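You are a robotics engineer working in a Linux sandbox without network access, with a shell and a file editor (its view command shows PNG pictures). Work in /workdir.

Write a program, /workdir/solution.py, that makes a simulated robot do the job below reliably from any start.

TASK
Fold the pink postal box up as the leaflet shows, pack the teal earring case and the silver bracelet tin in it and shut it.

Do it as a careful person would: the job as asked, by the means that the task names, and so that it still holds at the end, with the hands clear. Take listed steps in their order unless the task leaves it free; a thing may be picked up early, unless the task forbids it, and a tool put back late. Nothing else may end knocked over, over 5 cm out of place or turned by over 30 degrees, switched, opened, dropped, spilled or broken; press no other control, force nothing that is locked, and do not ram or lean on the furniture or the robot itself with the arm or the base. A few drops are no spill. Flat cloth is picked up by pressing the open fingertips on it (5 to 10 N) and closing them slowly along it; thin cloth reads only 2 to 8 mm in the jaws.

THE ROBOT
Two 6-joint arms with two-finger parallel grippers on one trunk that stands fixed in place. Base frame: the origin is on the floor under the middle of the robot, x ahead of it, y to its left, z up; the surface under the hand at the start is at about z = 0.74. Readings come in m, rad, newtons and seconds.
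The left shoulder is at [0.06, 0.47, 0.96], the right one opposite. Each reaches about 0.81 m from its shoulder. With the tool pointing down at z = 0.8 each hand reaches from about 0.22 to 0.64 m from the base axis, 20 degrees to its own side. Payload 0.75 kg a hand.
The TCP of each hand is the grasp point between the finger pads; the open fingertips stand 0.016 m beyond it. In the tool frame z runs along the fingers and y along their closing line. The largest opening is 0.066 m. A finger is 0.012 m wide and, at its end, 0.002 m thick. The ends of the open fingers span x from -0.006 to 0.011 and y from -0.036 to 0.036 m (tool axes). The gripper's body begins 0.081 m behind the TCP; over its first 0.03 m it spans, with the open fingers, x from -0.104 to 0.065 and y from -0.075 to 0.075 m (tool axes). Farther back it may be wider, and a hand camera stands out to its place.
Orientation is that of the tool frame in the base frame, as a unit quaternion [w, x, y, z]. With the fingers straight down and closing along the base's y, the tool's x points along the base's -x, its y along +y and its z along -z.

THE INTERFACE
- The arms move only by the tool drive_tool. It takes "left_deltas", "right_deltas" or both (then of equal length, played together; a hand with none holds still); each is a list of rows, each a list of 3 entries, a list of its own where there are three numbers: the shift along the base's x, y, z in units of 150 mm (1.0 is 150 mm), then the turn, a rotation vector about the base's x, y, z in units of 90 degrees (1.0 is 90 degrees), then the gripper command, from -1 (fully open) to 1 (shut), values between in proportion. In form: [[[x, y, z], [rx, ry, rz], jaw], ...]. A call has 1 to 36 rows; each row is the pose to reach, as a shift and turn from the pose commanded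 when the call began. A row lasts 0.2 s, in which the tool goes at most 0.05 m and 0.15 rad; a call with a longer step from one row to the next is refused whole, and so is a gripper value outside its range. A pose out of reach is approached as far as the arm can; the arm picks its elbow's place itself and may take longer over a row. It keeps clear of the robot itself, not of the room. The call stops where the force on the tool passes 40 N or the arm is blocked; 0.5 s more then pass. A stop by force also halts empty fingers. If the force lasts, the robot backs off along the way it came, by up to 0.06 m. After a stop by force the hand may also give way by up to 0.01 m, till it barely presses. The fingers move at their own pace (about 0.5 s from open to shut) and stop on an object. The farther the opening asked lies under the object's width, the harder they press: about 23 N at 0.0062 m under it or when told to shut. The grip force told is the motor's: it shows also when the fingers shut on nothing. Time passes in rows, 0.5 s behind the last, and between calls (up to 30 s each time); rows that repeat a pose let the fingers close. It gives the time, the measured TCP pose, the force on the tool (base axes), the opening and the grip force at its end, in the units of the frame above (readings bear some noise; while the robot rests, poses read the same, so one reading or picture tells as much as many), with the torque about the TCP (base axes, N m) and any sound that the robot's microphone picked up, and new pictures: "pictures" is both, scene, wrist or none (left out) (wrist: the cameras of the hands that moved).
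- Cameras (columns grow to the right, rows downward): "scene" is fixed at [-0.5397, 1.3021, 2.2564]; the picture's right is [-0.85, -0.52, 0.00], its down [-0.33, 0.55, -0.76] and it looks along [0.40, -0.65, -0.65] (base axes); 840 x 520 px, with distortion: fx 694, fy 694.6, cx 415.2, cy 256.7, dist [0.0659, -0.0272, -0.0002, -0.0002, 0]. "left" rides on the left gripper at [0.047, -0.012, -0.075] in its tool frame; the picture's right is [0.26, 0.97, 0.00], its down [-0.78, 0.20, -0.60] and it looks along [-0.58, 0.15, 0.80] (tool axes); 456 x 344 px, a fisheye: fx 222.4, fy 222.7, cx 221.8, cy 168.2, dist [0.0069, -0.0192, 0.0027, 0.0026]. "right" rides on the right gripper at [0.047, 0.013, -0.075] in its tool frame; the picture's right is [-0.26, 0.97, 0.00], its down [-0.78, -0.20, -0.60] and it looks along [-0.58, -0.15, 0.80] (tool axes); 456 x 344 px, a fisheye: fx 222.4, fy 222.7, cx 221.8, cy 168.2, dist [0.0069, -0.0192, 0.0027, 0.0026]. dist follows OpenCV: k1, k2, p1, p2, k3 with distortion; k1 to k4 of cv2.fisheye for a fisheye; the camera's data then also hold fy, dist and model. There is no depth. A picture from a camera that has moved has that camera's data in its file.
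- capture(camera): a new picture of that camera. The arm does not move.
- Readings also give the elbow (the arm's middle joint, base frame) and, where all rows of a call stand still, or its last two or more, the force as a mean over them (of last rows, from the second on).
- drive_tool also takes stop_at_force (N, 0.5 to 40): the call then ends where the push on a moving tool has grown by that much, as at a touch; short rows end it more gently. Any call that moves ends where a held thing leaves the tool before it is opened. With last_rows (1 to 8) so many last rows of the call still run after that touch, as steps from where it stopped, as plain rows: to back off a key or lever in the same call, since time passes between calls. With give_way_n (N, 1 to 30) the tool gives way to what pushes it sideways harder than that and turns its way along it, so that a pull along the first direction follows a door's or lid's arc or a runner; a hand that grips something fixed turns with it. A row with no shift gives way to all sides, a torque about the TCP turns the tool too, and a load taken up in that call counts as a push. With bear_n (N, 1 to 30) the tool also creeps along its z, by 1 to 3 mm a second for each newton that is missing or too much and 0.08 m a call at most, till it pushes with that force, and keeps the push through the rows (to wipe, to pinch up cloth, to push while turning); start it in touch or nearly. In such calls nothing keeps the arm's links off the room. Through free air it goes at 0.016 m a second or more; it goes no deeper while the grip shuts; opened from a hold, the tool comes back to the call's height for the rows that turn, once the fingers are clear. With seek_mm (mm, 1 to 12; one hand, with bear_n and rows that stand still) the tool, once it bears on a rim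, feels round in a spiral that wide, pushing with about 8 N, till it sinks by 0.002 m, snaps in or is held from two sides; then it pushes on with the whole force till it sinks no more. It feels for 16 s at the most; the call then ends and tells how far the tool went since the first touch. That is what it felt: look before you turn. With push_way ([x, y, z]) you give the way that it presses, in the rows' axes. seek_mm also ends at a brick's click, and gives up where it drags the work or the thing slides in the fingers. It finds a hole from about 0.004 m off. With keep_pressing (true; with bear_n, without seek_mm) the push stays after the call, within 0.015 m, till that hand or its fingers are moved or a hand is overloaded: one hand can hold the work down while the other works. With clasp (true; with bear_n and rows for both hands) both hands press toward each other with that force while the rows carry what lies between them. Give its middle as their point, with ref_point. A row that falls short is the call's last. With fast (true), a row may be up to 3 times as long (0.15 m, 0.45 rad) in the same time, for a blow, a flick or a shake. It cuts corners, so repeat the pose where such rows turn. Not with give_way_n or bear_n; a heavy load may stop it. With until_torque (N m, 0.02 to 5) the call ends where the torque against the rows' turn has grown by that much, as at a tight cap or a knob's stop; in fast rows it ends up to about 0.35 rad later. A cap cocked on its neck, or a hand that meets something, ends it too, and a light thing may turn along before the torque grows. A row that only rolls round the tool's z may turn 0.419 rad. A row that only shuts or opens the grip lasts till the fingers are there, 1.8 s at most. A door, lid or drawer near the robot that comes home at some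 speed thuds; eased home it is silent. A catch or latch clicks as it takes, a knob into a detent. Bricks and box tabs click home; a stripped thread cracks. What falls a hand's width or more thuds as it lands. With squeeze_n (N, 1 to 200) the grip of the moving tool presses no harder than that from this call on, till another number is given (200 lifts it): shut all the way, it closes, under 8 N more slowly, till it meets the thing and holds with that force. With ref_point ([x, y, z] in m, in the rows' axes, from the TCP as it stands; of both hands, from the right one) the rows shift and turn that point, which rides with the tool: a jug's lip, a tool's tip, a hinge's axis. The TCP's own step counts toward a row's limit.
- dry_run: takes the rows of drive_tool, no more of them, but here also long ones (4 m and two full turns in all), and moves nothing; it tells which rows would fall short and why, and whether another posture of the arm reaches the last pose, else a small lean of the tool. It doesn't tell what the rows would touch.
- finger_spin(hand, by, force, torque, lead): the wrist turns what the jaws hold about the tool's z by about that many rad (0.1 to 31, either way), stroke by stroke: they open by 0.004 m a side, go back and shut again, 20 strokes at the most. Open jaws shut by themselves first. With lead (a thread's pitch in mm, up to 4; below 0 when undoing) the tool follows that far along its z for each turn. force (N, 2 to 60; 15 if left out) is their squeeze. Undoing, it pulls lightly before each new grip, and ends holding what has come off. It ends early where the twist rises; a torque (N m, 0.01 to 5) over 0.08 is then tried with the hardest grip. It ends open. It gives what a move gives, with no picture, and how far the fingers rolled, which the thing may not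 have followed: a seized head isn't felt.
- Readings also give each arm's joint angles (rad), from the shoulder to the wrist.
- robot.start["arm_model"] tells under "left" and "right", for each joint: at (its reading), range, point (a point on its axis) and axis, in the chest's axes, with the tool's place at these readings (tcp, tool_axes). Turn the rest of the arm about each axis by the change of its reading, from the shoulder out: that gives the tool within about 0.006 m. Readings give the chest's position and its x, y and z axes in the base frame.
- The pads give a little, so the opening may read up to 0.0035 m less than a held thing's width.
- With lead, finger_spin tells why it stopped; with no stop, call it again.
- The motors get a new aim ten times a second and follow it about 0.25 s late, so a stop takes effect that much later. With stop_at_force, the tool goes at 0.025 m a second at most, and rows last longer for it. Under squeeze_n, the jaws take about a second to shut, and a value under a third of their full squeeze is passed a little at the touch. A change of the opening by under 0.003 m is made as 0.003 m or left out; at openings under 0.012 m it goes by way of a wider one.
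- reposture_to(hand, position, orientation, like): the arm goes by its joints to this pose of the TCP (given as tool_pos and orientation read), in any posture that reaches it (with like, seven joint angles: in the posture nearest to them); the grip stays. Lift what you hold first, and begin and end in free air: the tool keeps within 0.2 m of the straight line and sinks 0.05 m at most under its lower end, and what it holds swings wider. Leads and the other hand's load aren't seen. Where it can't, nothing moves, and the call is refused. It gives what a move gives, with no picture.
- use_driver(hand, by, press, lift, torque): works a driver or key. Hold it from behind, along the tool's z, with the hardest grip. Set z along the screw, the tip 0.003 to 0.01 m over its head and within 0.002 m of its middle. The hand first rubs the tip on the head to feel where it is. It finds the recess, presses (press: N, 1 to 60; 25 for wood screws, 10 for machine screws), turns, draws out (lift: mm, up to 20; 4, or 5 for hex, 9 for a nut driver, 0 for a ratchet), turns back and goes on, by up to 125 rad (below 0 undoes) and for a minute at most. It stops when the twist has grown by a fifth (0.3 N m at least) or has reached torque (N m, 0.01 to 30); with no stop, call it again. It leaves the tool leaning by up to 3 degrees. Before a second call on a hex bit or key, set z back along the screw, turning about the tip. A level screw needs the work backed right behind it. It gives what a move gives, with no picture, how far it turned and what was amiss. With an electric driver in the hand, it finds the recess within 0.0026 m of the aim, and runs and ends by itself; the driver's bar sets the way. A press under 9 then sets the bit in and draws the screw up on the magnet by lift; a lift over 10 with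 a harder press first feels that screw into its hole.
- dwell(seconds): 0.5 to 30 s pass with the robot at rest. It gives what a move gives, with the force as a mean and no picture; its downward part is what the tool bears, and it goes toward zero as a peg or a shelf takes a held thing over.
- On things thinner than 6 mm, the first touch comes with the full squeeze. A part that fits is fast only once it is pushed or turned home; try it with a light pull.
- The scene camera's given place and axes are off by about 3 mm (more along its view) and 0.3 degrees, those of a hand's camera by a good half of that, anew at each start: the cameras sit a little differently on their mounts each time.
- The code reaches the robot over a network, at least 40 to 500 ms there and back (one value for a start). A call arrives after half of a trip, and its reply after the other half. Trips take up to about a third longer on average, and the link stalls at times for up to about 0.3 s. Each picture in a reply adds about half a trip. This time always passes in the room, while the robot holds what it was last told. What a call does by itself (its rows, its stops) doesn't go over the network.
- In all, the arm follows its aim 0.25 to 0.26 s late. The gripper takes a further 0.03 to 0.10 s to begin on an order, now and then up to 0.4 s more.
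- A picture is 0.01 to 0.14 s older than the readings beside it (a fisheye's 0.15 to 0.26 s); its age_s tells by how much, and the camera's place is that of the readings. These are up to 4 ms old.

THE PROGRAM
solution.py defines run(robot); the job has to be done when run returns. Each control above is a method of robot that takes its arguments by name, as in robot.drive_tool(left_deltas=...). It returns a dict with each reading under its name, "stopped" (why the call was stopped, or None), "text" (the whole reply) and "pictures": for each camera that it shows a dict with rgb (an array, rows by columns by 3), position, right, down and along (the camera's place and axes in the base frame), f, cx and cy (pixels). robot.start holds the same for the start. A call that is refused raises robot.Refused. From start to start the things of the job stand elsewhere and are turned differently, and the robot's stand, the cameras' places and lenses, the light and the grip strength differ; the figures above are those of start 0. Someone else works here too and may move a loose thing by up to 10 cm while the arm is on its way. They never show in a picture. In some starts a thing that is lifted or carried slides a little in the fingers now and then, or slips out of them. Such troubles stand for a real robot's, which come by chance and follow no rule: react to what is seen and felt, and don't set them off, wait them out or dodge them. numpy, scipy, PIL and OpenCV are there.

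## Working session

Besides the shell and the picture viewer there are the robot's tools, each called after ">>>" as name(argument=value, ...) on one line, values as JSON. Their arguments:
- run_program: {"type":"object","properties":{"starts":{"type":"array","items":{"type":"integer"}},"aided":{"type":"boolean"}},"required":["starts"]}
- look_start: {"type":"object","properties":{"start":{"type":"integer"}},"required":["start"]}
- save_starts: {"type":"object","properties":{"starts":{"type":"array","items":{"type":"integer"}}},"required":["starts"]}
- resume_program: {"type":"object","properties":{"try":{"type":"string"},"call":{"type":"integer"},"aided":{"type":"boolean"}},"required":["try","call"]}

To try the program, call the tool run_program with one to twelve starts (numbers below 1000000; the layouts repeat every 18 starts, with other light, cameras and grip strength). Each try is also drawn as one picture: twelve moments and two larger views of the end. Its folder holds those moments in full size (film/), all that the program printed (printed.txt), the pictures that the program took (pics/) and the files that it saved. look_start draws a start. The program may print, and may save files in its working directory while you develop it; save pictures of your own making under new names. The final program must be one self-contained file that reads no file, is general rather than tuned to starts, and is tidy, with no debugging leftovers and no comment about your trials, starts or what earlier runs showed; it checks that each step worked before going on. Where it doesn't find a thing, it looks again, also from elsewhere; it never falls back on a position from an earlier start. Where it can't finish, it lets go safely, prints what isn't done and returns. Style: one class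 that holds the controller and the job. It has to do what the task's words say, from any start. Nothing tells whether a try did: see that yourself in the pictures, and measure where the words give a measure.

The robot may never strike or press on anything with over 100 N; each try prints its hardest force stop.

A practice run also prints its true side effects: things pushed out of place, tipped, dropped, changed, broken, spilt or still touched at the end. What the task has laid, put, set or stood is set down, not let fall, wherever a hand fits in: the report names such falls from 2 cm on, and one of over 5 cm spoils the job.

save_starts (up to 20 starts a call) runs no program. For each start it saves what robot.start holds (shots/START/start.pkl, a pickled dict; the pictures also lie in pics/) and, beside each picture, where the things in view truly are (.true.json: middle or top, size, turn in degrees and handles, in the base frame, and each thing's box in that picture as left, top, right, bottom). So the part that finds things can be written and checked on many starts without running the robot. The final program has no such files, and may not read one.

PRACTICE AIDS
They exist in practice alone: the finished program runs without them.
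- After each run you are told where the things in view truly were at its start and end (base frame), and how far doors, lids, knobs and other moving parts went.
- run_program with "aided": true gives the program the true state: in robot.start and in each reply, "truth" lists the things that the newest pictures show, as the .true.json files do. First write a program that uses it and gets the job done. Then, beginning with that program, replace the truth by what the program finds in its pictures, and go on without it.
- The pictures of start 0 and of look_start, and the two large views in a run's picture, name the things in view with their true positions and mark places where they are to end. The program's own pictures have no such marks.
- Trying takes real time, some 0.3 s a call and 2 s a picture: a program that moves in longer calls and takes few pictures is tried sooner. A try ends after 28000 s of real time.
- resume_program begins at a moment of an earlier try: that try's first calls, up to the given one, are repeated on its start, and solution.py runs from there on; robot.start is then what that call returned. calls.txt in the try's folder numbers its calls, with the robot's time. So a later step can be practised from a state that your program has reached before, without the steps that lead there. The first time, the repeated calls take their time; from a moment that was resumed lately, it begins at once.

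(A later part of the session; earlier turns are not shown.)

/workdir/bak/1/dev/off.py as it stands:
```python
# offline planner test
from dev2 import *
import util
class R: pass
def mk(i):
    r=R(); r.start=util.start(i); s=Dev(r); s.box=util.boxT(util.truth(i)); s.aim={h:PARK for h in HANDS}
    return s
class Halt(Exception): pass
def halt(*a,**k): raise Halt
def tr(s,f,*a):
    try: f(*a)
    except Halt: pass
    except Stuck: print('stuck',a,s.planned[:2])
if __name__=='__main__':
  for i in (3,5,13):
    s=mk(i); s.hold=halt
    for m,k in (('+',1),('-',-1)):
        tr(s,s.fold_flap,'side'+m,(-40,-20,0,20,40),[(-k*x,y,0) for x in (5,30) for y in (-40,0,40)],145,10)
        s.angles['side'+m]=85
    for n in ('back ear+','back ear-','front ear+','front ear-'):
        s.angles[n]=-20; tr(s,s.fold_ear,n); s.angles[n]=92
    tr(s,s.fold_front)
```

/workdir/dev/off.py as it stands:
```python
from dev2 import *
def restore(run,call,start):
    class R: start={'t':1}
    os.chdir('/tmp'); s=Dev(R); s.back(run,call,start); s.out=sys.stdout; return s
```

```bash
cd /workdir && grep -h "route" runs/09[13]_*/detail.txt runs/08[5-9]_*/detail.txt runs/090_*/detail.txt | awk '{print int($4)}' | sort -n | uniq -c | tr '\n' ';'; echo; for f in runs/091_*/detail.txt runs/093_*/detail.txt; do echo $f; sed -n '/== shutting/,$p' $f | grep "inspect\|RECOVER\|==" | sed 's/top=90(8.)! inner=\(89\|90\)(9.)!//' | cut -c1-140; done; sed -n 1,40p src/a_view.py | grep -n "CIRCLE\|ITEMS" 
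```

```text
      2 1;      1 2;      1 3;      2 5;      4 10;
runs/091_start26/detail.txt
== shutting the lid #410 t=1282 real=774
  inspect #428  sh 0.89 n 179 err 3,6,0,-0.6  back=89(90) lid=56(54) flap=60(61) eB+=85(90)!
  inspect #442  sh 0.77 n 229 err 2,5,0,-0.7  back=87(87) lid=76(76) flap=100(97) eB+=85(90)!
  inspect #454  sh 0.82 n 363 err 1,2,0,-1.0  back=87(88) lid=91(95)! flap=84(85) eB+=85(90)!
runs/091_start36/detail.txt
== shutting the lid #408 t=1229 real=742
  inspect #425  sh 0.64 n 167 err -0,3,0,0.3  back=91(90) lid=52(52) flap=59(57)
  inspect #440  sh 0.70 n 151 err -0,3,0,0.1  back=87(87) lid=74(74) flap=93(98)!
  inspect #452  sh 0.76 n 333 err 1,1,0,0.3  back=88(88) lid=91(95)! flap=86(84)
runs/091_start38/detail.txt
== shutting the lid #496 t=1550 real=970
  inspect #514  sh 0.60 n 108 err 1,6,0,-0.6  back=90(90) lid=54(52) flap=29(33)! eB-=85(90)!
  inspect #516  sh 0.74 n 163 err -1,5,0,-0.6  back=98(90)! lid=36(52)! flap=60(33)! eB-=85(90)!
  inspect #531  sh 0.80 n 104 err 1,5,0,-0.6 top=90(86) inner=90(93) back=86(86) lid=68(69) flap=57(56) eB-=85(89)!
  inspect #534  sh 0.76 n 160 err -0,6,0,-1.1 top=90(86) inner=90(93) back=89(89) lid=57(55) flap=56(56) eB-=85(90)!
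  inspect #547  sh 0.62 n 137 err 2,6,0,-0.9 top=90(86) inner=90(93) back=87(87) lid=72(72) flap=97(98) eB-=85(89)!
  inspect #559  sh 0.87 n 411 err 1,6,0,-0.6 top=90(86) inner=90(93) back=87(88) lid=95(95) flap=73(84)! eB-=85(90)!
runs/091_start39/detail.txt
== shutting the lid #471 t=1413 real=882
  inspect #488  sh 0.89 n 199 err 10,-3,0,0.3  back=91(90) lid=54(54) flap=55(54) eB+=87(90)
  inspect #502  sh 0.79 n 231 err 8,-3,0,0.6  back=88(88) lid=76(75) flap=99(98) eB+=87(90)
  inspect #514  sh 0.84 n 395 err 7,-5,0,0.5  back=87(88) lid=93(95) flap=60(84)! eB+=87(90)
runs/091_start41/detail.txt
== shutting the lid #468 t=1405 real=887
  inspect #484  sh 0.71 n 181 err -8,1,0,-0.1  back=89(90) lid=56(54) flap=55(56)
  inspect #498  sh 0.83 n 250 err -6,2,0,0.1  back=87(86) lid=75(75) flap=98(97)
  inspect #510  sh 0.86 n 348 err -8,-1,0,0.1  back=88(88) lid=93(95) flap=86(84)
runs/091_start47/detail.txt
== shutting the lid #446 t=1444 real=864
  inspect #463  sh 0.79 n 148 err 2,-2,0,-0.4  back=92(90) lid=51(53) flap=58(58) eB+=85(90)!
  inspect #478  sh 0.78 n 131 err 2,-2,0,-0.0  back=87(86) lid=76(77) flap=95(96) eB+=85(89)!
  inspect #490  sh 0.79 n 385 err 1,-2,0,-0.1  back=87(88) lid=94(95) flap=55(85)! eB+=85(90)!
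runs/091_start49/detail.txt
== shutting the lid #463 t=1344 real=827
  inspect #475  sh 0.79 n 540 err 2,1,0,-0.0  back=22(25) lid=3(-1)!
  inspect #492  sh 0.76 n 222 err 0,0,0,-0.0  back=90(90) lid=54(55) flap=62(62) eB+=84(90)!
  inspect #506  sh 0.74 n 149 err 1,3,0,0.1  back=87(87) lid=76(76) flap=75(97)! eB+=84(89)!
  inspect #509  sh 0.82 n 172 err 3,4,0,-0.4  back=88(86) lid=74(75) flap=100(97) eB+=84(89)!
  inspect #514  sh 0.76 n 157 err 1,3,0,-0.8  back=84(85) lid=67(64) flap=71(63)! eB+=84(89)!
  inspect #517  sh 0.80 n 201 err 1,4,0,-0.0  back=83(83) lid=57(58) flap=63(63) eB+=84(89)!
  inspect #531  sh 0.86 n 171 err 1,4,0,-0.7  back=87(88) lid=72(70) flap=101(99) eB+=84(90)!
  inspect #543  sh 0.84 n 428 err 1,-1,0,-0.4  back=86(88) lid=96(95) flap=75(85)! eB+=84(90)!
runs/093_start100/detail.txt
== shutting the lid #484 t=1519 real=729
  inspect #501  sh 0.75 n 117 err -1,-8,0,-0.0  back=89(90) lid=45(42) flap=40(48)! eB+=85(90)! eB-=85(90)!
  inspect #516  sh 0.78 n 103 err -3,-6,0,1.2  back=90(89) lid=87(72)! flap=74(100)! eB+=85(90)! eB-=85(90)!
  inspect #519  sh 0.88 n 64 err -3,-8,0,0.8  back=89(90) lid=57(56) flap=65(64) eB+=85(90)! eB-=85(90)!
RECOVER 532 None []
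  inspect #542  sh 0.90 n 402 err 2,-5,0,0.1  back=49(49) lid=41(42) flap=65(64) eB+=86(90)!
== shutting the lid #542 t=1654 real=806
  inspect #553  sh 0.82 n 470 err 5,-5,0,0.3  eB+=87(90)
  inspect #571  sh 0.90 n 204 err 5,-4,0,0.5  back=86(86) lid=76(75) flap=59(61) eB+=87(89)
  inspect #576  sh 0.83 n 142 err 7,-8,0,0.5  back=84(87) lid=86(83) flap=55(56) eB+=87(90)
  inspect #579  sh 0.91 n 221 err 6,-7,0,0.8  back=86(87) lid=85(83) flap=55(56) eB+=87(90)
  inspect #584  sh 0.84 n 172 err 5,-5,0,0.8  back=90(90) lid=83(82) flap=53(53) eB+=87(92)! eB-=88(92)
  inspect #587  sh 0.80 n 179 err 5,-6,0,0.7  back=86(87) lid=84(84) flap=53(53) eB+=87(90)
  inspect #593  sh 0.94 n 122 err 6,-8,0,0.5  back=87(90) lid=85(82) flap=52(52) eB+=87(90)
RECOVER 594 None []
  inspect #604  sh 0.87 n 565 err 5,-5,0,0.4  back=49(51) lid=51(50) flap=54(52)
== shutting the lid #604 t=1854 real=900
  inspect #623  sh 0.62 n 140 err 5,-8,0,0.2  back=77(87)! lid=83(84) flap=48(53)! eB+=87(90)
RECOVER 623 None []
  inspect #633  sh 0.77 n 306 err 5,-5,0,0.3 
== shutting the lid #633 t=1920 real=930
  inspect #653  sh 0.66 n 118 err -1,13,0,2.2  back=99(87)! lid=58(84)! flap=52(51) eB-=87(90)
  inspect #665  sh 0.83 n 126 err 6,-5,0,0.4  back=90(90) lid=75(82)! flap=88(52)! eB+=85(92)! eB-=87(92)!
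  inspect #677  sh 0.86 n 380 err 5,-4,0,0.1 back=52(52) lid=55(55) flap=2(3) eB+=85(89)
== shutting the lid #677 t=2044 real=990
  inspect #696  sh 0.61 n 92 err 0,3,0,-2.7 inner=90(92) back=89(88) lid=81(91)! flap=-11(-10) eB+=85(90)! eB-=87(90)
  inspect #701  sh 0.81 n 76 err 8,-4,0,1.4 top=90(86) inner=90(93) back=89(88) lid=87(90) flap=33(7)! eB+=85(90)! eB-=87(90)
  inspect #704  sh 0.71 n 131 err 4,-6,0,-0.2 top=90(86) inner=90(93) back=84(88) lid=89(90) flap=9(7) eB+=85(90)! eB-=87(90)
  inspect #710  sh 0.77 n 94 err 6,-8,0,0.7 top=90(86) inner=90(93) back=94(90) lid=82(87)! flap=35(16)! eB+=85(91)! eB-=87(90)
  inspect #713  sh 0.86 n 123 err 6,-4,0,0.9 top=90(86) inner=90(93) back=88(88) lid=90(89) flap=15(14) eB+=85(90)! eB-=87(90)
RECOVER 716 None []
  inspect #727  sh 0.42 n 75 err 1,7,0,0.7 top=90(86) inner=90(94)! back=52(39)! lid=55(46)! flap=-0(15)! eB+=85(89)
  inspect #732  sh 0.88 n 589 err 5,-4,0,0.7 top=90(86) inner=90(94)! lid=50(46) flap=6(15)! eB+=85(89)
RECOVER 732 None []
runs/093_start122/detail.txt
== shutting the lid #568 t=1504 real=750
  inspect #586  sh 0.81 n 208 err -0,0,0,-0.5 top=90(77)! inner=90(102)! back=92(90) lid=52(53) flap=60(58) eB+=87(90)
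  inspect #599  sh 0.83 n 174 err -0,1,0,-0.1 top=90(77)! inner=90(102)! back=87(87) lid=77(78) flap=101(96)!
  inspect #612  sh 0.85 n 395 err 0,0,0,-0.3 top=90(77)! inner=90(102)! back=87(88) lid=92(95) flap=73(85)!
runs/093_start51/detail.txt
== shutting the lid #486 t=1441 real=718
  inspect #504  sh 0.84 n 170 err 0,-6,0,0.6  back=90(90) lid=51(50) flap=59(58) eB+=86(90)!
  inspect #519  sh 0.86 n 122 err 1,-8,0,0.4  back=85(86) lid=75(74) flap=99(97) eB+=86(89)
  inspect #531  sh 0.86 n 312 err 0,-6,0,0.6 top=90(94)! inner=90(86) back=88(88) lid=91(95) flap=75(84)! eB+=85(90)! w+=99(96)
runs/093_start76/detail.txt
== shutting the lid #474 t=1531 real=715
  inspect #491  sh 0.74 n 149 err 5,-1,0,-0.4  back=90(90) lid=53(52) flap=55(58) eB+=88(90)
  inspect #505  sh 0.72 n 190 err 4,-1,0,-0.3  back=90(89) lid=86(70)! flap=87(100)!
  inspect #518  sh 0.84 n 358 err 3,0,0,0.1  back=87(88) lid=94(95) flap=73(84)!
```

```bash
cd /workdir && cat src/a_view.py src/a_wmatch.py | cut -c1-150
```

```text
def camera_pose(pic):
    u, _, v = np.linalg.svd(np.column_stack([pic['right'], pic['down'], pic['along']]))
    return pose(pic['position'], u @ v)


def rims(step=.006):
    """Points along the panels' rims: panel's number, place, outward direction, and the crease's number (0: cut)."""
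    rows = []
    for k, name in enumerate(NAMES):
        joined = [k] + [j for j, child in enumerate(NAMES) if PANELS[child][0] == name]
        for a, b in zip(OUTLINES[name], np.roll(OUTLINES[name], -1, 0)):
            middle = apply(CREASES[name], np.r_[(a + b) / 2, 0])
            on = [j for j in joined if j and abs(apply(inv(CREASES[NAMES[j]]), middle)[0]) < 1e-4]
            n, out = int(np.linalg.norm(b - a) / step), unit(b - a)[::-1] * [1, -1]
            rows += [(k, *(a + (b - a) * (i + .5) / n), 0, *out, 0, max(on, default=0)) for i in range(n)]
    rows = np.array(rows)
    return rows[:, 0].astype(int), rows[:, 1:4], rows[:, 4:7], rows[:, 7].astype(int)


def fences(outline):
    """The half planes of a convex outline, padded to eight."""
    out = unit(np.roll(outline, -1, 0) - outline)[:, ::-1] * [1, -1]
    return np.resize(np.c_[out, -(out * outline).sum(1)], (8, 3))


def lineage(name):
    return {name} | lineage(PANELS[name][0]) if name else set()


RIM_PANEL, RIM_POINT, RIM_OUT, RIM_CREASE = rims()
FENCES = np.array([fences(OUTLINES[name]) for name in NAMES])
MOVED_BY = np.array([[crease in lineage(name) for crease in NAMES[1:]] for name in NAMES])
FINE_OUTLINES = [np.c_[np.linspace(o, np.roll(o, -1, 0), 4, False, axis=1).reshape(-1, 2), np.zeros(4 * len(o))]
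                 for o in OUTLINES.values()]


def box_frames(box, angles):
    return box @ np.array(list(panel_frames(angles).values()))


def outline_points(angles):
    return np.concatenate([apply(f, o) for f, o in zip(panel_frames(angles).values(), FINE_OUTLINES)])[::2]


def first_hit(frames, eye, P, margin=0.):
    """For rays from the eye through points: the first panel met (-1: none), and how far beyond the point."""
    R, origin = frames[:, :3, :3], frames[:, :3, 3]
    e, d = np.einsum('kij,ki->kj', R, eye - origin), unit(P - eye) @ R
    t = (np.sign(e[:, 2:]) * CARD / 2 - e[:, 2:]) / (d[..., 2] + 1e-12)
    at = e[:, None, :2] + t[..., None] * d[..., :2]
    inside = (at @ np.swapaxes(FENCES[..., :2], 1, 2) + FENCES[:, None, :, 2]).max(-1) < margin
    t = np.where(inside & (t > 0), t, np.inf)
    return np.where(np.isfinite(t.min(0)), t.argmin(0), -1), t.min(0) - np.linalg.norm(P - eye, axis=1)


class View:
    """A wrist picture, the pose of its camera, the arm's posture, and what the colours tell."""

    def __init__(self, pic, T, hand, q):
        self.pic, self.T, self.hand, self.q = pic, T, hand, q
        rgb = cv2.GaussianBlur(pic['rgb'].astype(np.float32), (0, 0), .7)
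        level = rgb.mean(-1)
        self.red, self.blue = ((rgb[..., k] - rgb[..., 1]) / (level + 20) for k in (0, 2))
        self.pink, self.light = self.blue + .6 * self.red, np.log(level + 10)
        self.wood = np.clip((-.12 - self.blue + .15 * self.red) / .06, 0, 1)
        full = rgb / np.maximum(np.percentile(rgb, 99.5, (0, 1)), 160)       # 1 where a colour is blown out
        self.glare = np.clip((full[..., 0] - .87) / .04, 0, 1)
        self.card = np.clip((self.pink - .025) / .05, -1, 1)
        self.card[(self.card < 0) & (self.glare > 0) & (self.blue > -.11)] = 0
        self.teal = np.clip(-self.red / .15 - 1, 0, 1)
        self.pale = np.log((rgb.min(-1) + 10) / (np.percentile(rgb.min(-1), 65) + 10))
        self.dark = (level < .4 * np.percentile(level, 80)) & (self.red < .25)
        self.hidden = np.zeros(level.shape, np.uint8)
        self.cover = cv2.dilate(cv2.morphologyEx(np.uint8(self.dark), cv2.MORPH_OPEN, np.ones((5, 5))), np.ones((5, 5))) \
            | cv2.erode(np.uint8((full.min(-1) > .93) & (np.abs(self.red) < .08)), np.ones((11, 11)))

    def edginess(self):
        slope = sum(k * np.hypot(*np.gradient(cv2.GaussianBlur(a, (0, 0), 1))) for a, k in ((self.light, 8), (self.blue, 25)))
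        return np.tanh(slope) * (self.cover == 0)

    def project(self, P, T=None):
        T = self.T if T is None else T
        Q, k = (np.asarray(P) - T[:3, 3]) @ T[:3, :3], self.pic['dist']
        r = np.hypot(Q[..., 0], Q[..., 1]) + 1e-12
        a = np.arctan2(r, Q[..., 2])
        b = np.minimum(a * a, 2)
        s = a * (1 + b * (k[0] + b * (k[1] + b * (k[2] + b * k[3])))) / r
        return Q[..., :2] * s[..., None] * (self.pic['f'], self.pic['fy']) + (self.pic['cx'], self.pic['cy'])

    @staticmethod
    def read(image, uv, outside=0.):
        flat = np.float32(uv).reshape(-1, 2)
        grid = np.resize(flat, (len(flat) // 4096 + 1, min(len(flat), 4096), 2))
        out = cv2.remap(np.float32(image), grid, None, cv2.INTER_LINEAR, borderValue=[outside] * 4)
        return out.reshape((-1,) + image.shape[2:])[:len(flat)].reshape(uv.shape[:-1] + image.shape[2:])

    def fill(self, image, P, T=None, value=1):
        cv2.fillPoly(image, [np.int32(self.project(P, T) * 8)], value, shift=3)

    def hide_robot(self, fingers, P, r):
        """Leave out the own fingers, the balls that stand for the rest of the robot, and the black corners."""
        for finger in fingers:
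            cv2.fillConvexPoly(self.hidden, cv2.convexHull(np.int32(self.project(finger))), 1)
        for uv, size in zip(self.project(P), self.pic['f'] * (r + .004) / np.linalg.norm(P - self.T[:3, 3], axis=1)):
            cv2.circle(self.hidden, (int(uv[0]), int(uv[1])), int(1.1 * size), 1, -1)
        v, u = np.indices(self.hidden.shape)
        self.hidden = cv2.dilate(self.hidden | (np.hypot(u - self.pic['cx'], v - self.pic['cy']) > 222), np.ones((7, 7)))
        self.cover |= self.hidden

    def overlap(self, frames, T):
        """Pink minus other pixels within the box's outline."""
        mask = np.zeros_like(self.hidden)
        for frame, outline in zip(frames, FINE_OUTLINES):
            self.fill(mask, apply(frame, outline), T)
        return self.card[mask > self.cover].sum()

    def edges(self, frames, T):
        """The box's edges that show from T: rim numbers, points, pixels, normals in the picture, and which end the pink."""
        eye, R = T[:3, 3], frames[RIM_PANEL, :3, :3]
        P = (R @ RIM_POINT[..., None])[..., 0] + frames[RIM_PANEL, :3, 3]
        out, ray = (R @ RIM_OUT[..., None])[..., 0], unit(P - eye)
        face = -np.sign((ray * R[..., 2]).sum(1))[:, None] * R[..., 2]
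        P = P + face * CARD / 2
        across = unit(np.cross(np.cross(out, face), ray))
        across *= np.sign((across * out).sum(1))[:, None]
        pixel = np.linalg.norm(P - eye, axis=1) / self.pic['f']
        own, _ = first_hit(frames, eye, P - out * .002)
        beyond, depth = first_hit(frames, eye, P + across * (2 * pixel + CARD)[:, None], .001)
        parallel = np.abs((frames[beyond, :3, 2] * face).sum(1)) > .9
        level = parallel & (np.abs(((P - frames[beyond, :3, 3]) * face).sum(1)) < .004) & (beyond >= 0)
        band = (RIM_CREASE == 0) & (-(ray * out).sum(1) * CARD > 1.5 * pixel)
        uv = self.project(P, T)
        covered = sum(self.read(self.cover, self.project(P + across * k * pixel[:, None], T), 1) for k in (-2.5, 2.5))
        i = np.flatnonzero((own == RIM_PANEL) & (-(ray * face).sum(1) > .1) & ~level & ((beyond < 0) | band | ~parallel)
                           & ((depth > -.01) | (RIM_CREASE > 0)) & (covered == 0))
        along = unit(self.project(P[i] + np.cross(out[i], face[i]) * 1e-4, T) - uv[i])[:, ::-1] * [1, -1]
        normal = along * np.sign(((self.project(P[i] + across[i] * 1e-4, T) - uv[i]) * along).sum(1))[:, None]
        return i, P[i], uv[i], normal, ((beyond < 0) | band)[i]

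    def slopes(self, frames, T):
        """The edges that show and their panels, and how far they shift with the box's x, y, yaw, its angles and the camera's pose."""
        i, P, uv, normal, ends = self.edges(frames, T)
        g = np.stack([((self.project(P + 1e-5 * e, T) - uv) * normal).sum(1) for e in np.eye(3)], 1) / 1e-5
        middle = apply(frames[0], inv(CREASES['floor'])[:3, 3])
        bends = -(np.cross(P[:, None] - frames[1:, :3, 3], g[:, None]) * frames[1:, :3, 1]).sum(2) * MOVED_BY[RIM_PANEL[i]]
        return RIM_PANEL[i], uv, normal, ends, np.c_[g[:, :2], np.cross(P - middle, g)[:, 2], bends], -np.c_[g, np.cross(P - T[:3, 3], g)]

    def steps(self, uv, normal, ends, reach):
        """How well the picture shows each edge at offsets along its normal."""
        offsets = np.arange(-reach - 1.5, reach + 1.6, .5)
        at = uv[:, None, None] + normal[:, None, None] * offsets[:, None, None] \
            + (normal[:, ::-1] * [1, -1])[:, None, None] * np.arange(-3, 4, 1.5)[:, None]
        seen = self.read(np.dstack([self.pink, self.light, 1. - self.cover, self.glare]), at).mean(2)
        inner, outer = (seen[:, :-6] + seen[:, 1:-5]) / 2, (seen[:, 6:] + seen[:, 5:-1]) / 2
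        drop = (inner[..., 0] - outer[..., 0]) / .12 * np.clip((inner[..., 0] + .02 + .1 * inner[..., 3]) / .05, 0, 1)
        shade = np.abs(inner[..., 1] - outer[..., 1]) / .25 * (np.minimum(inner[..., 0], outer[..., 0]) > .02)
        return offsets[3:-3], np.where(ends[:, None], drop, shade) * (np.minimum(inner[..., 2], outer[..., 2]) > .99)


def fit_box(views, box, angles, doubt, rounds=7):
    """Fit the box's edges to views. 'doubt' holds how far x, y, yaw, each angle and each camera may be off (m, rad)."""
    n, start = len(NAMES) + 2, np.radians([angles[name] for name in NAMES[1:]])
    x = np.zeros(len(doubt))
    for k in range(rounds + 1):
        B = slid(box, x[:3])
        bent = dict(zip(NAMES[1:], np.degrees(start + x[3:n])))
        frames, cameras = box_frames(B, bent), [shifted(v.T, d) for v, d in zip(views, x[n:].reshape(-1, 6))]
        rows = []
        for j, (view, T) in enumerate(zip(views, cameras)):
            panel, uv, normal, ends, by_box, by_camera = view.slopes(frames, T)
            if not len(uv):
                continue
            J = np.zeros((len(uv), len(x)))
            J[:, :n], J[:, n + 6 * j:n + 6 * j + 6] = by_box, by_camera
            width = np.clip(np.linalg.norm(J * doubt, axis=1), 2, 16) * .6 ** k + 1
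            offsets, strength = view.steps(uv, normal, ends, np.ceil(2.2 * width.max()))
            peak = (strength[:, 1:-1] >= strength[:, :-2]) & (strength[:, 1:-1] > strength[:, 2:])
            merit = peak * np.tanh(strength[:, 1:-1]) * np.exp(-.5 * (offsets[1:-1] / width[:, None] / 1.3) ** 2)
            best = merit.argmax(1) + 1
            a, b, c = (strength[np.arange(len(uv)), best + d] for d in (-1, 0, 1))
            found = (merit.max(1) > .05) & (b > .35)
            rows.append((J, offsets[best] + np.clip((a - c) / (a - 2 * b + c - 1e-9), -1, 1) / 4,
                         found * np.minimum(b, 1) * np.where(ends, 1, .4), width, ends, panel))
        if not rows:
            return Fit(box, angles, cameras, -np.inf, 0., 0, np.diag(doubt ** -2.), [])
        J, error, weight, width, ends, panel = map(np.concatenate, zip(*rows))
        step = np.zeros(len(x))
        for scale in (1.5, .7, .5, .5):
            w = weight / (1 + ((error - J @ step) / (scale * width)) ** 2) / (1.5 * width) ** 2
            info = (J.T * w) @ J + np.diag(doubt ** -2.)
            step = np.linalg.solve(info, (J.T * w) @ error - x / doubt ** 2)
        x += step
    hit = (weight > 0) & (np.abs(error) < 1.5)
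    score = sum(v.overlap(frames, T) for v, T in zip(views, cameras)) / 30 + (hit - np.where(ends, .6, .4)).sum()
    misfits = [name for k, name in enumerate(NAMES) if (.55 - hit[ends & (panel == k)]).sum() > 3]
    return Fit(B, bent, cameras, score, hit[ends].sum() / max(ends.sum(), 1), hit.sum(), info, misfits)


def oblong(x, y, a, b, z=0.):
    return np.array([(x + u * a / 2, y + v * b / 2, z) for u, v in ((-1, -1), (1, -1), (1, 1), (-1, 1))])


# The things to be packed, from above: the yaws to try, and qualities of the pixels with the pieces that have them.
CIRCLE = turn(EZ, np.arange(0, 360, 15))[..., 0]
ITEMS = {
    'earring case': (np.arange(0, 90, 2), [
        (lambda view: view.teal, [oblong(x, y, .023, .023) for x, y in product((-.0155, .0155), repeat=2)])]),
    'bracelet tin': ([0], [
        (lambda view: 1.5 * view.pale, [CIRCLE * ITEM_WIDTH / 2]),
        (lambda view: 4 * view.red, [oblong(x, y, .004, .004) for x, y, _ in CIRCLE * .019])])}


def match(views, layers, middle, span, yaws, cell, rim, eye=100 * EZ):
    """Find a shape from above. A layer is a quality of the pixels, a height, and the convex pieces that have that
    quality; they are seen from 'eye', which is given from the shape. Returns the pose and the contrast to the rim."""
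    size = int((max(np.hypot(*piece[:, :2].T).max() + piece[:, 2].max() for *_, pieces in layers for piece in pieces) + rim) / cell) + 1
    axes = [m + np.arange(-(s // cell) - size, s // cell + size + 1) * cell for m, s in zip(middle, np.resize(span, 2))]
    grid, maps = np.stack(np.meshgrid(*axes, [0.], indexing='ij'), -1)[:, :, 0], []
    for quality, height, _ in layers:
        seen = sum(view.read(np.dstack([quality(view), np.ones_like(view.red)]) * (1 - view.hidden[..., None]),
                             view.project(grid + EZ * height)) for view in views)
        maps.append(seen[..., 0] / (seen[..., 1] + .2))
    disc, best = cv2.getStructuringElement(cv2.MORPH_ELLIPSE, (2 * int(rim / cell) + 1,) * 2), (-np.inf,)
    for yaw in yaws:
        score = 0
        for image, (*_, pieces) in zip(maps, layers):
            inside = np.zeros((2 * size + 1,) * 2, np.uint8)
            for piece in pieces:
                P = piece @ rot(EZ * yaw).T
                P = eye[:2] + (P[:, :2] - eye[:2]) * eye[2] / np.maximum(eye[2] - P[:, 2:], .4 * eye[2])
                cv2.fillConvexPoly(inside, cv2.convexHull(np.int32((P[:, ::-1] / cell + size) * 16)), 1, shift=4)
            ring = cv2.dilate(inside, disc) - inside
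            score = score + cv2.matchTemplate(image, np.float32(inside / max(inside.sum(), 1) - ring / max(ring.sum(), 1)), cv2.TM_CCORR)
        i, j = np.unravel_index(score.argmax(), score.shape)
        if score[i, j] > best[0]:
            best = score[i, j], pose(grid[i + size, j + size] + EZ * TABLE, rot(EZ * yaw))
    return best[1], best[0] / len(layers)
```

```bash
cd /workdir/dev && python3 it.py 90 91 93 2>&1 | tail -30; cat it.py; cd ..; grep -h "^pack" runs/09[013]_*/detail.txt | awk '{print $3,$4,$5,$6}' | tr '\n' ';'
```

```text
090_start27 32,3(29,4) -40,0(-40,3) ['right -10 -10', 'right -30 -30'] w 96 93 back=88(88) lid=91(95)!
090_start30 -35,1(-34,1) 29,5(29,5) ['right -20 -20', 'right -50 -50'] w 93 98 back=88(88) lid=90(95)!
090_start32 37,4(39,4) -33,5(-35,3) ['right 30 20', 'right -20 -20'] w 96 98 back=85(88) lid=95(95)
090_start33 -29,2(-29,1) 48,3(49,2) ['right -40 -40', 'right -20 -10'] w 95 103 back=87(88) lid=87(88)
090_start34 40,-1(41,2) -31,-2(-29,1) ['right -20 -20', 'right 40 40'] w 97 102 back=87(88) lid=94(95)
090_start35 -33,5(-32,3) 37,1(37,1) ['right 20 20', 'right 40 20', 'right 40 20'] w 96 103 back=87(88) lid=93(95)
091_start26 29,3(30,2) -35,6(-34,5) ['right 10 10', 'right -30 -30'] w 99 94 back=87(88) lid=91(95)!
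091_start36 -33,6(-33,5) 31,4(31,4) ['right 10 10', 'right -10 -10'] w 96 93 back=88(88) lid=91(95)!
091_start38 -33,3(-32,1) 28,1(28,0) ['right 20 20', 'right 0 0'] w 96 95 back=87(88) lid=95(95)
091_start39 -31,4(-29,4) 24,2(25,1) ['right -20 -20', 'right -10 -10'] w 98 96 back=87(88) lid=93(95)
091_start41 30,3(30,2) -31,4(-31,2) ['right -20 -20', 'right -20 -20'] w 96 94 back=88(88) lid=93(95)
091_start47 29,3(29,2) -35,7(-33,7) ['right -30 -20', 'right -30 -30'] w 98 100 back=87(88) lid=94(95)
091_start49 -30,4(-26,11) 29,3(32,10) ['right 40 30', 'right -20 -20'] w 98 103 back=86(88) lid=96(95)
093_start100 -31,6(-29,6) 30,0(31,-0) ['right -40 -30', 'right -20 -20'] w 100 96 lid=50(46)
093_start122 -24,7(-28,6) 26,4(27,2) ['right -40 -20', 'right -20 -10'] w 95 101 back=87(88) lid=92(95)
093_start51 -29,4(-28,4) 31,1(32,0) ['right 40 30', 'right -20 -20'] w 98 97 back=88(88) lid=91(95)
093_start76 -29,4(-27,3) 30,2(31,2) ['right -40 -20', 'right -20 -10'] w 101 103 back=87(88) lid=94(95)
from off import *
import re
for f in sorted(sum([glob.glob(f'/workdir/runs/{int(r):03d}_start*') for r in sys.argv[1:]],[])):
    st=pickle.load(open(f+'/states.pkl','rb')); ks=sorted(k for k in st if k!='lens'); S=pickle.loads(st[ks[-1]]); D=open(f+'/detail.txt').read().splitlines()
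    if not S.get('packed'): continue
    sh=[int(re.search(r'#(\d+)',l)[1]) for l in D if l.startswith('== shut')]
    if not sh: continue
    S0=pickle.loads(st[sh[0]]); tr=[apply(inv(S0['tpose']),S0['T'][n]['centre'])[:2]*1e3 for n in('teal earring case','silver bracelet tin')]
    print(f[14:],*[f'{fmt(T[:2,3]*1e3)}({fmt(t)})' for T,t in zip(S['packed'].values(),tr)],[' '.join(l.split()[2:5]) for l in D if l.startswith('pack ')],'w',round(S0['tang']['wing-']),round(S0['tang']['wing+']),*re.findall(r'(?:back|lid)=\S+',[l for l in D if 'inspect' in l][-1]))
right -10 -10 0;right -30 -30 0;right -20 -20 0;right -50 -50 0;right 30 20 0;right -20 -20 0;right -40 -40 7;right -20 -10 0;right -20 -20 0;right 40 40 0;right 20 20 0;right 40 20 0;right 40 20 0;right 10 10 0;right -30 -30 0;right 10 10 0;right -10 -10 0;right 20 20 0;right 0 0 0;right -20 -20 0;right -10 -10 0;right -20 -20 0;right -20 -20 0;right -30 -20 0;right -30 -30 0;right 40 30 -7;right -20 -20 0;right -40 -30 7;right -20 -20 0;right -40 -20 0;right -20 -10 0;right 40 30 -7;right -20 -20 0;right -40 -20 0;right -20 -10 0;
```

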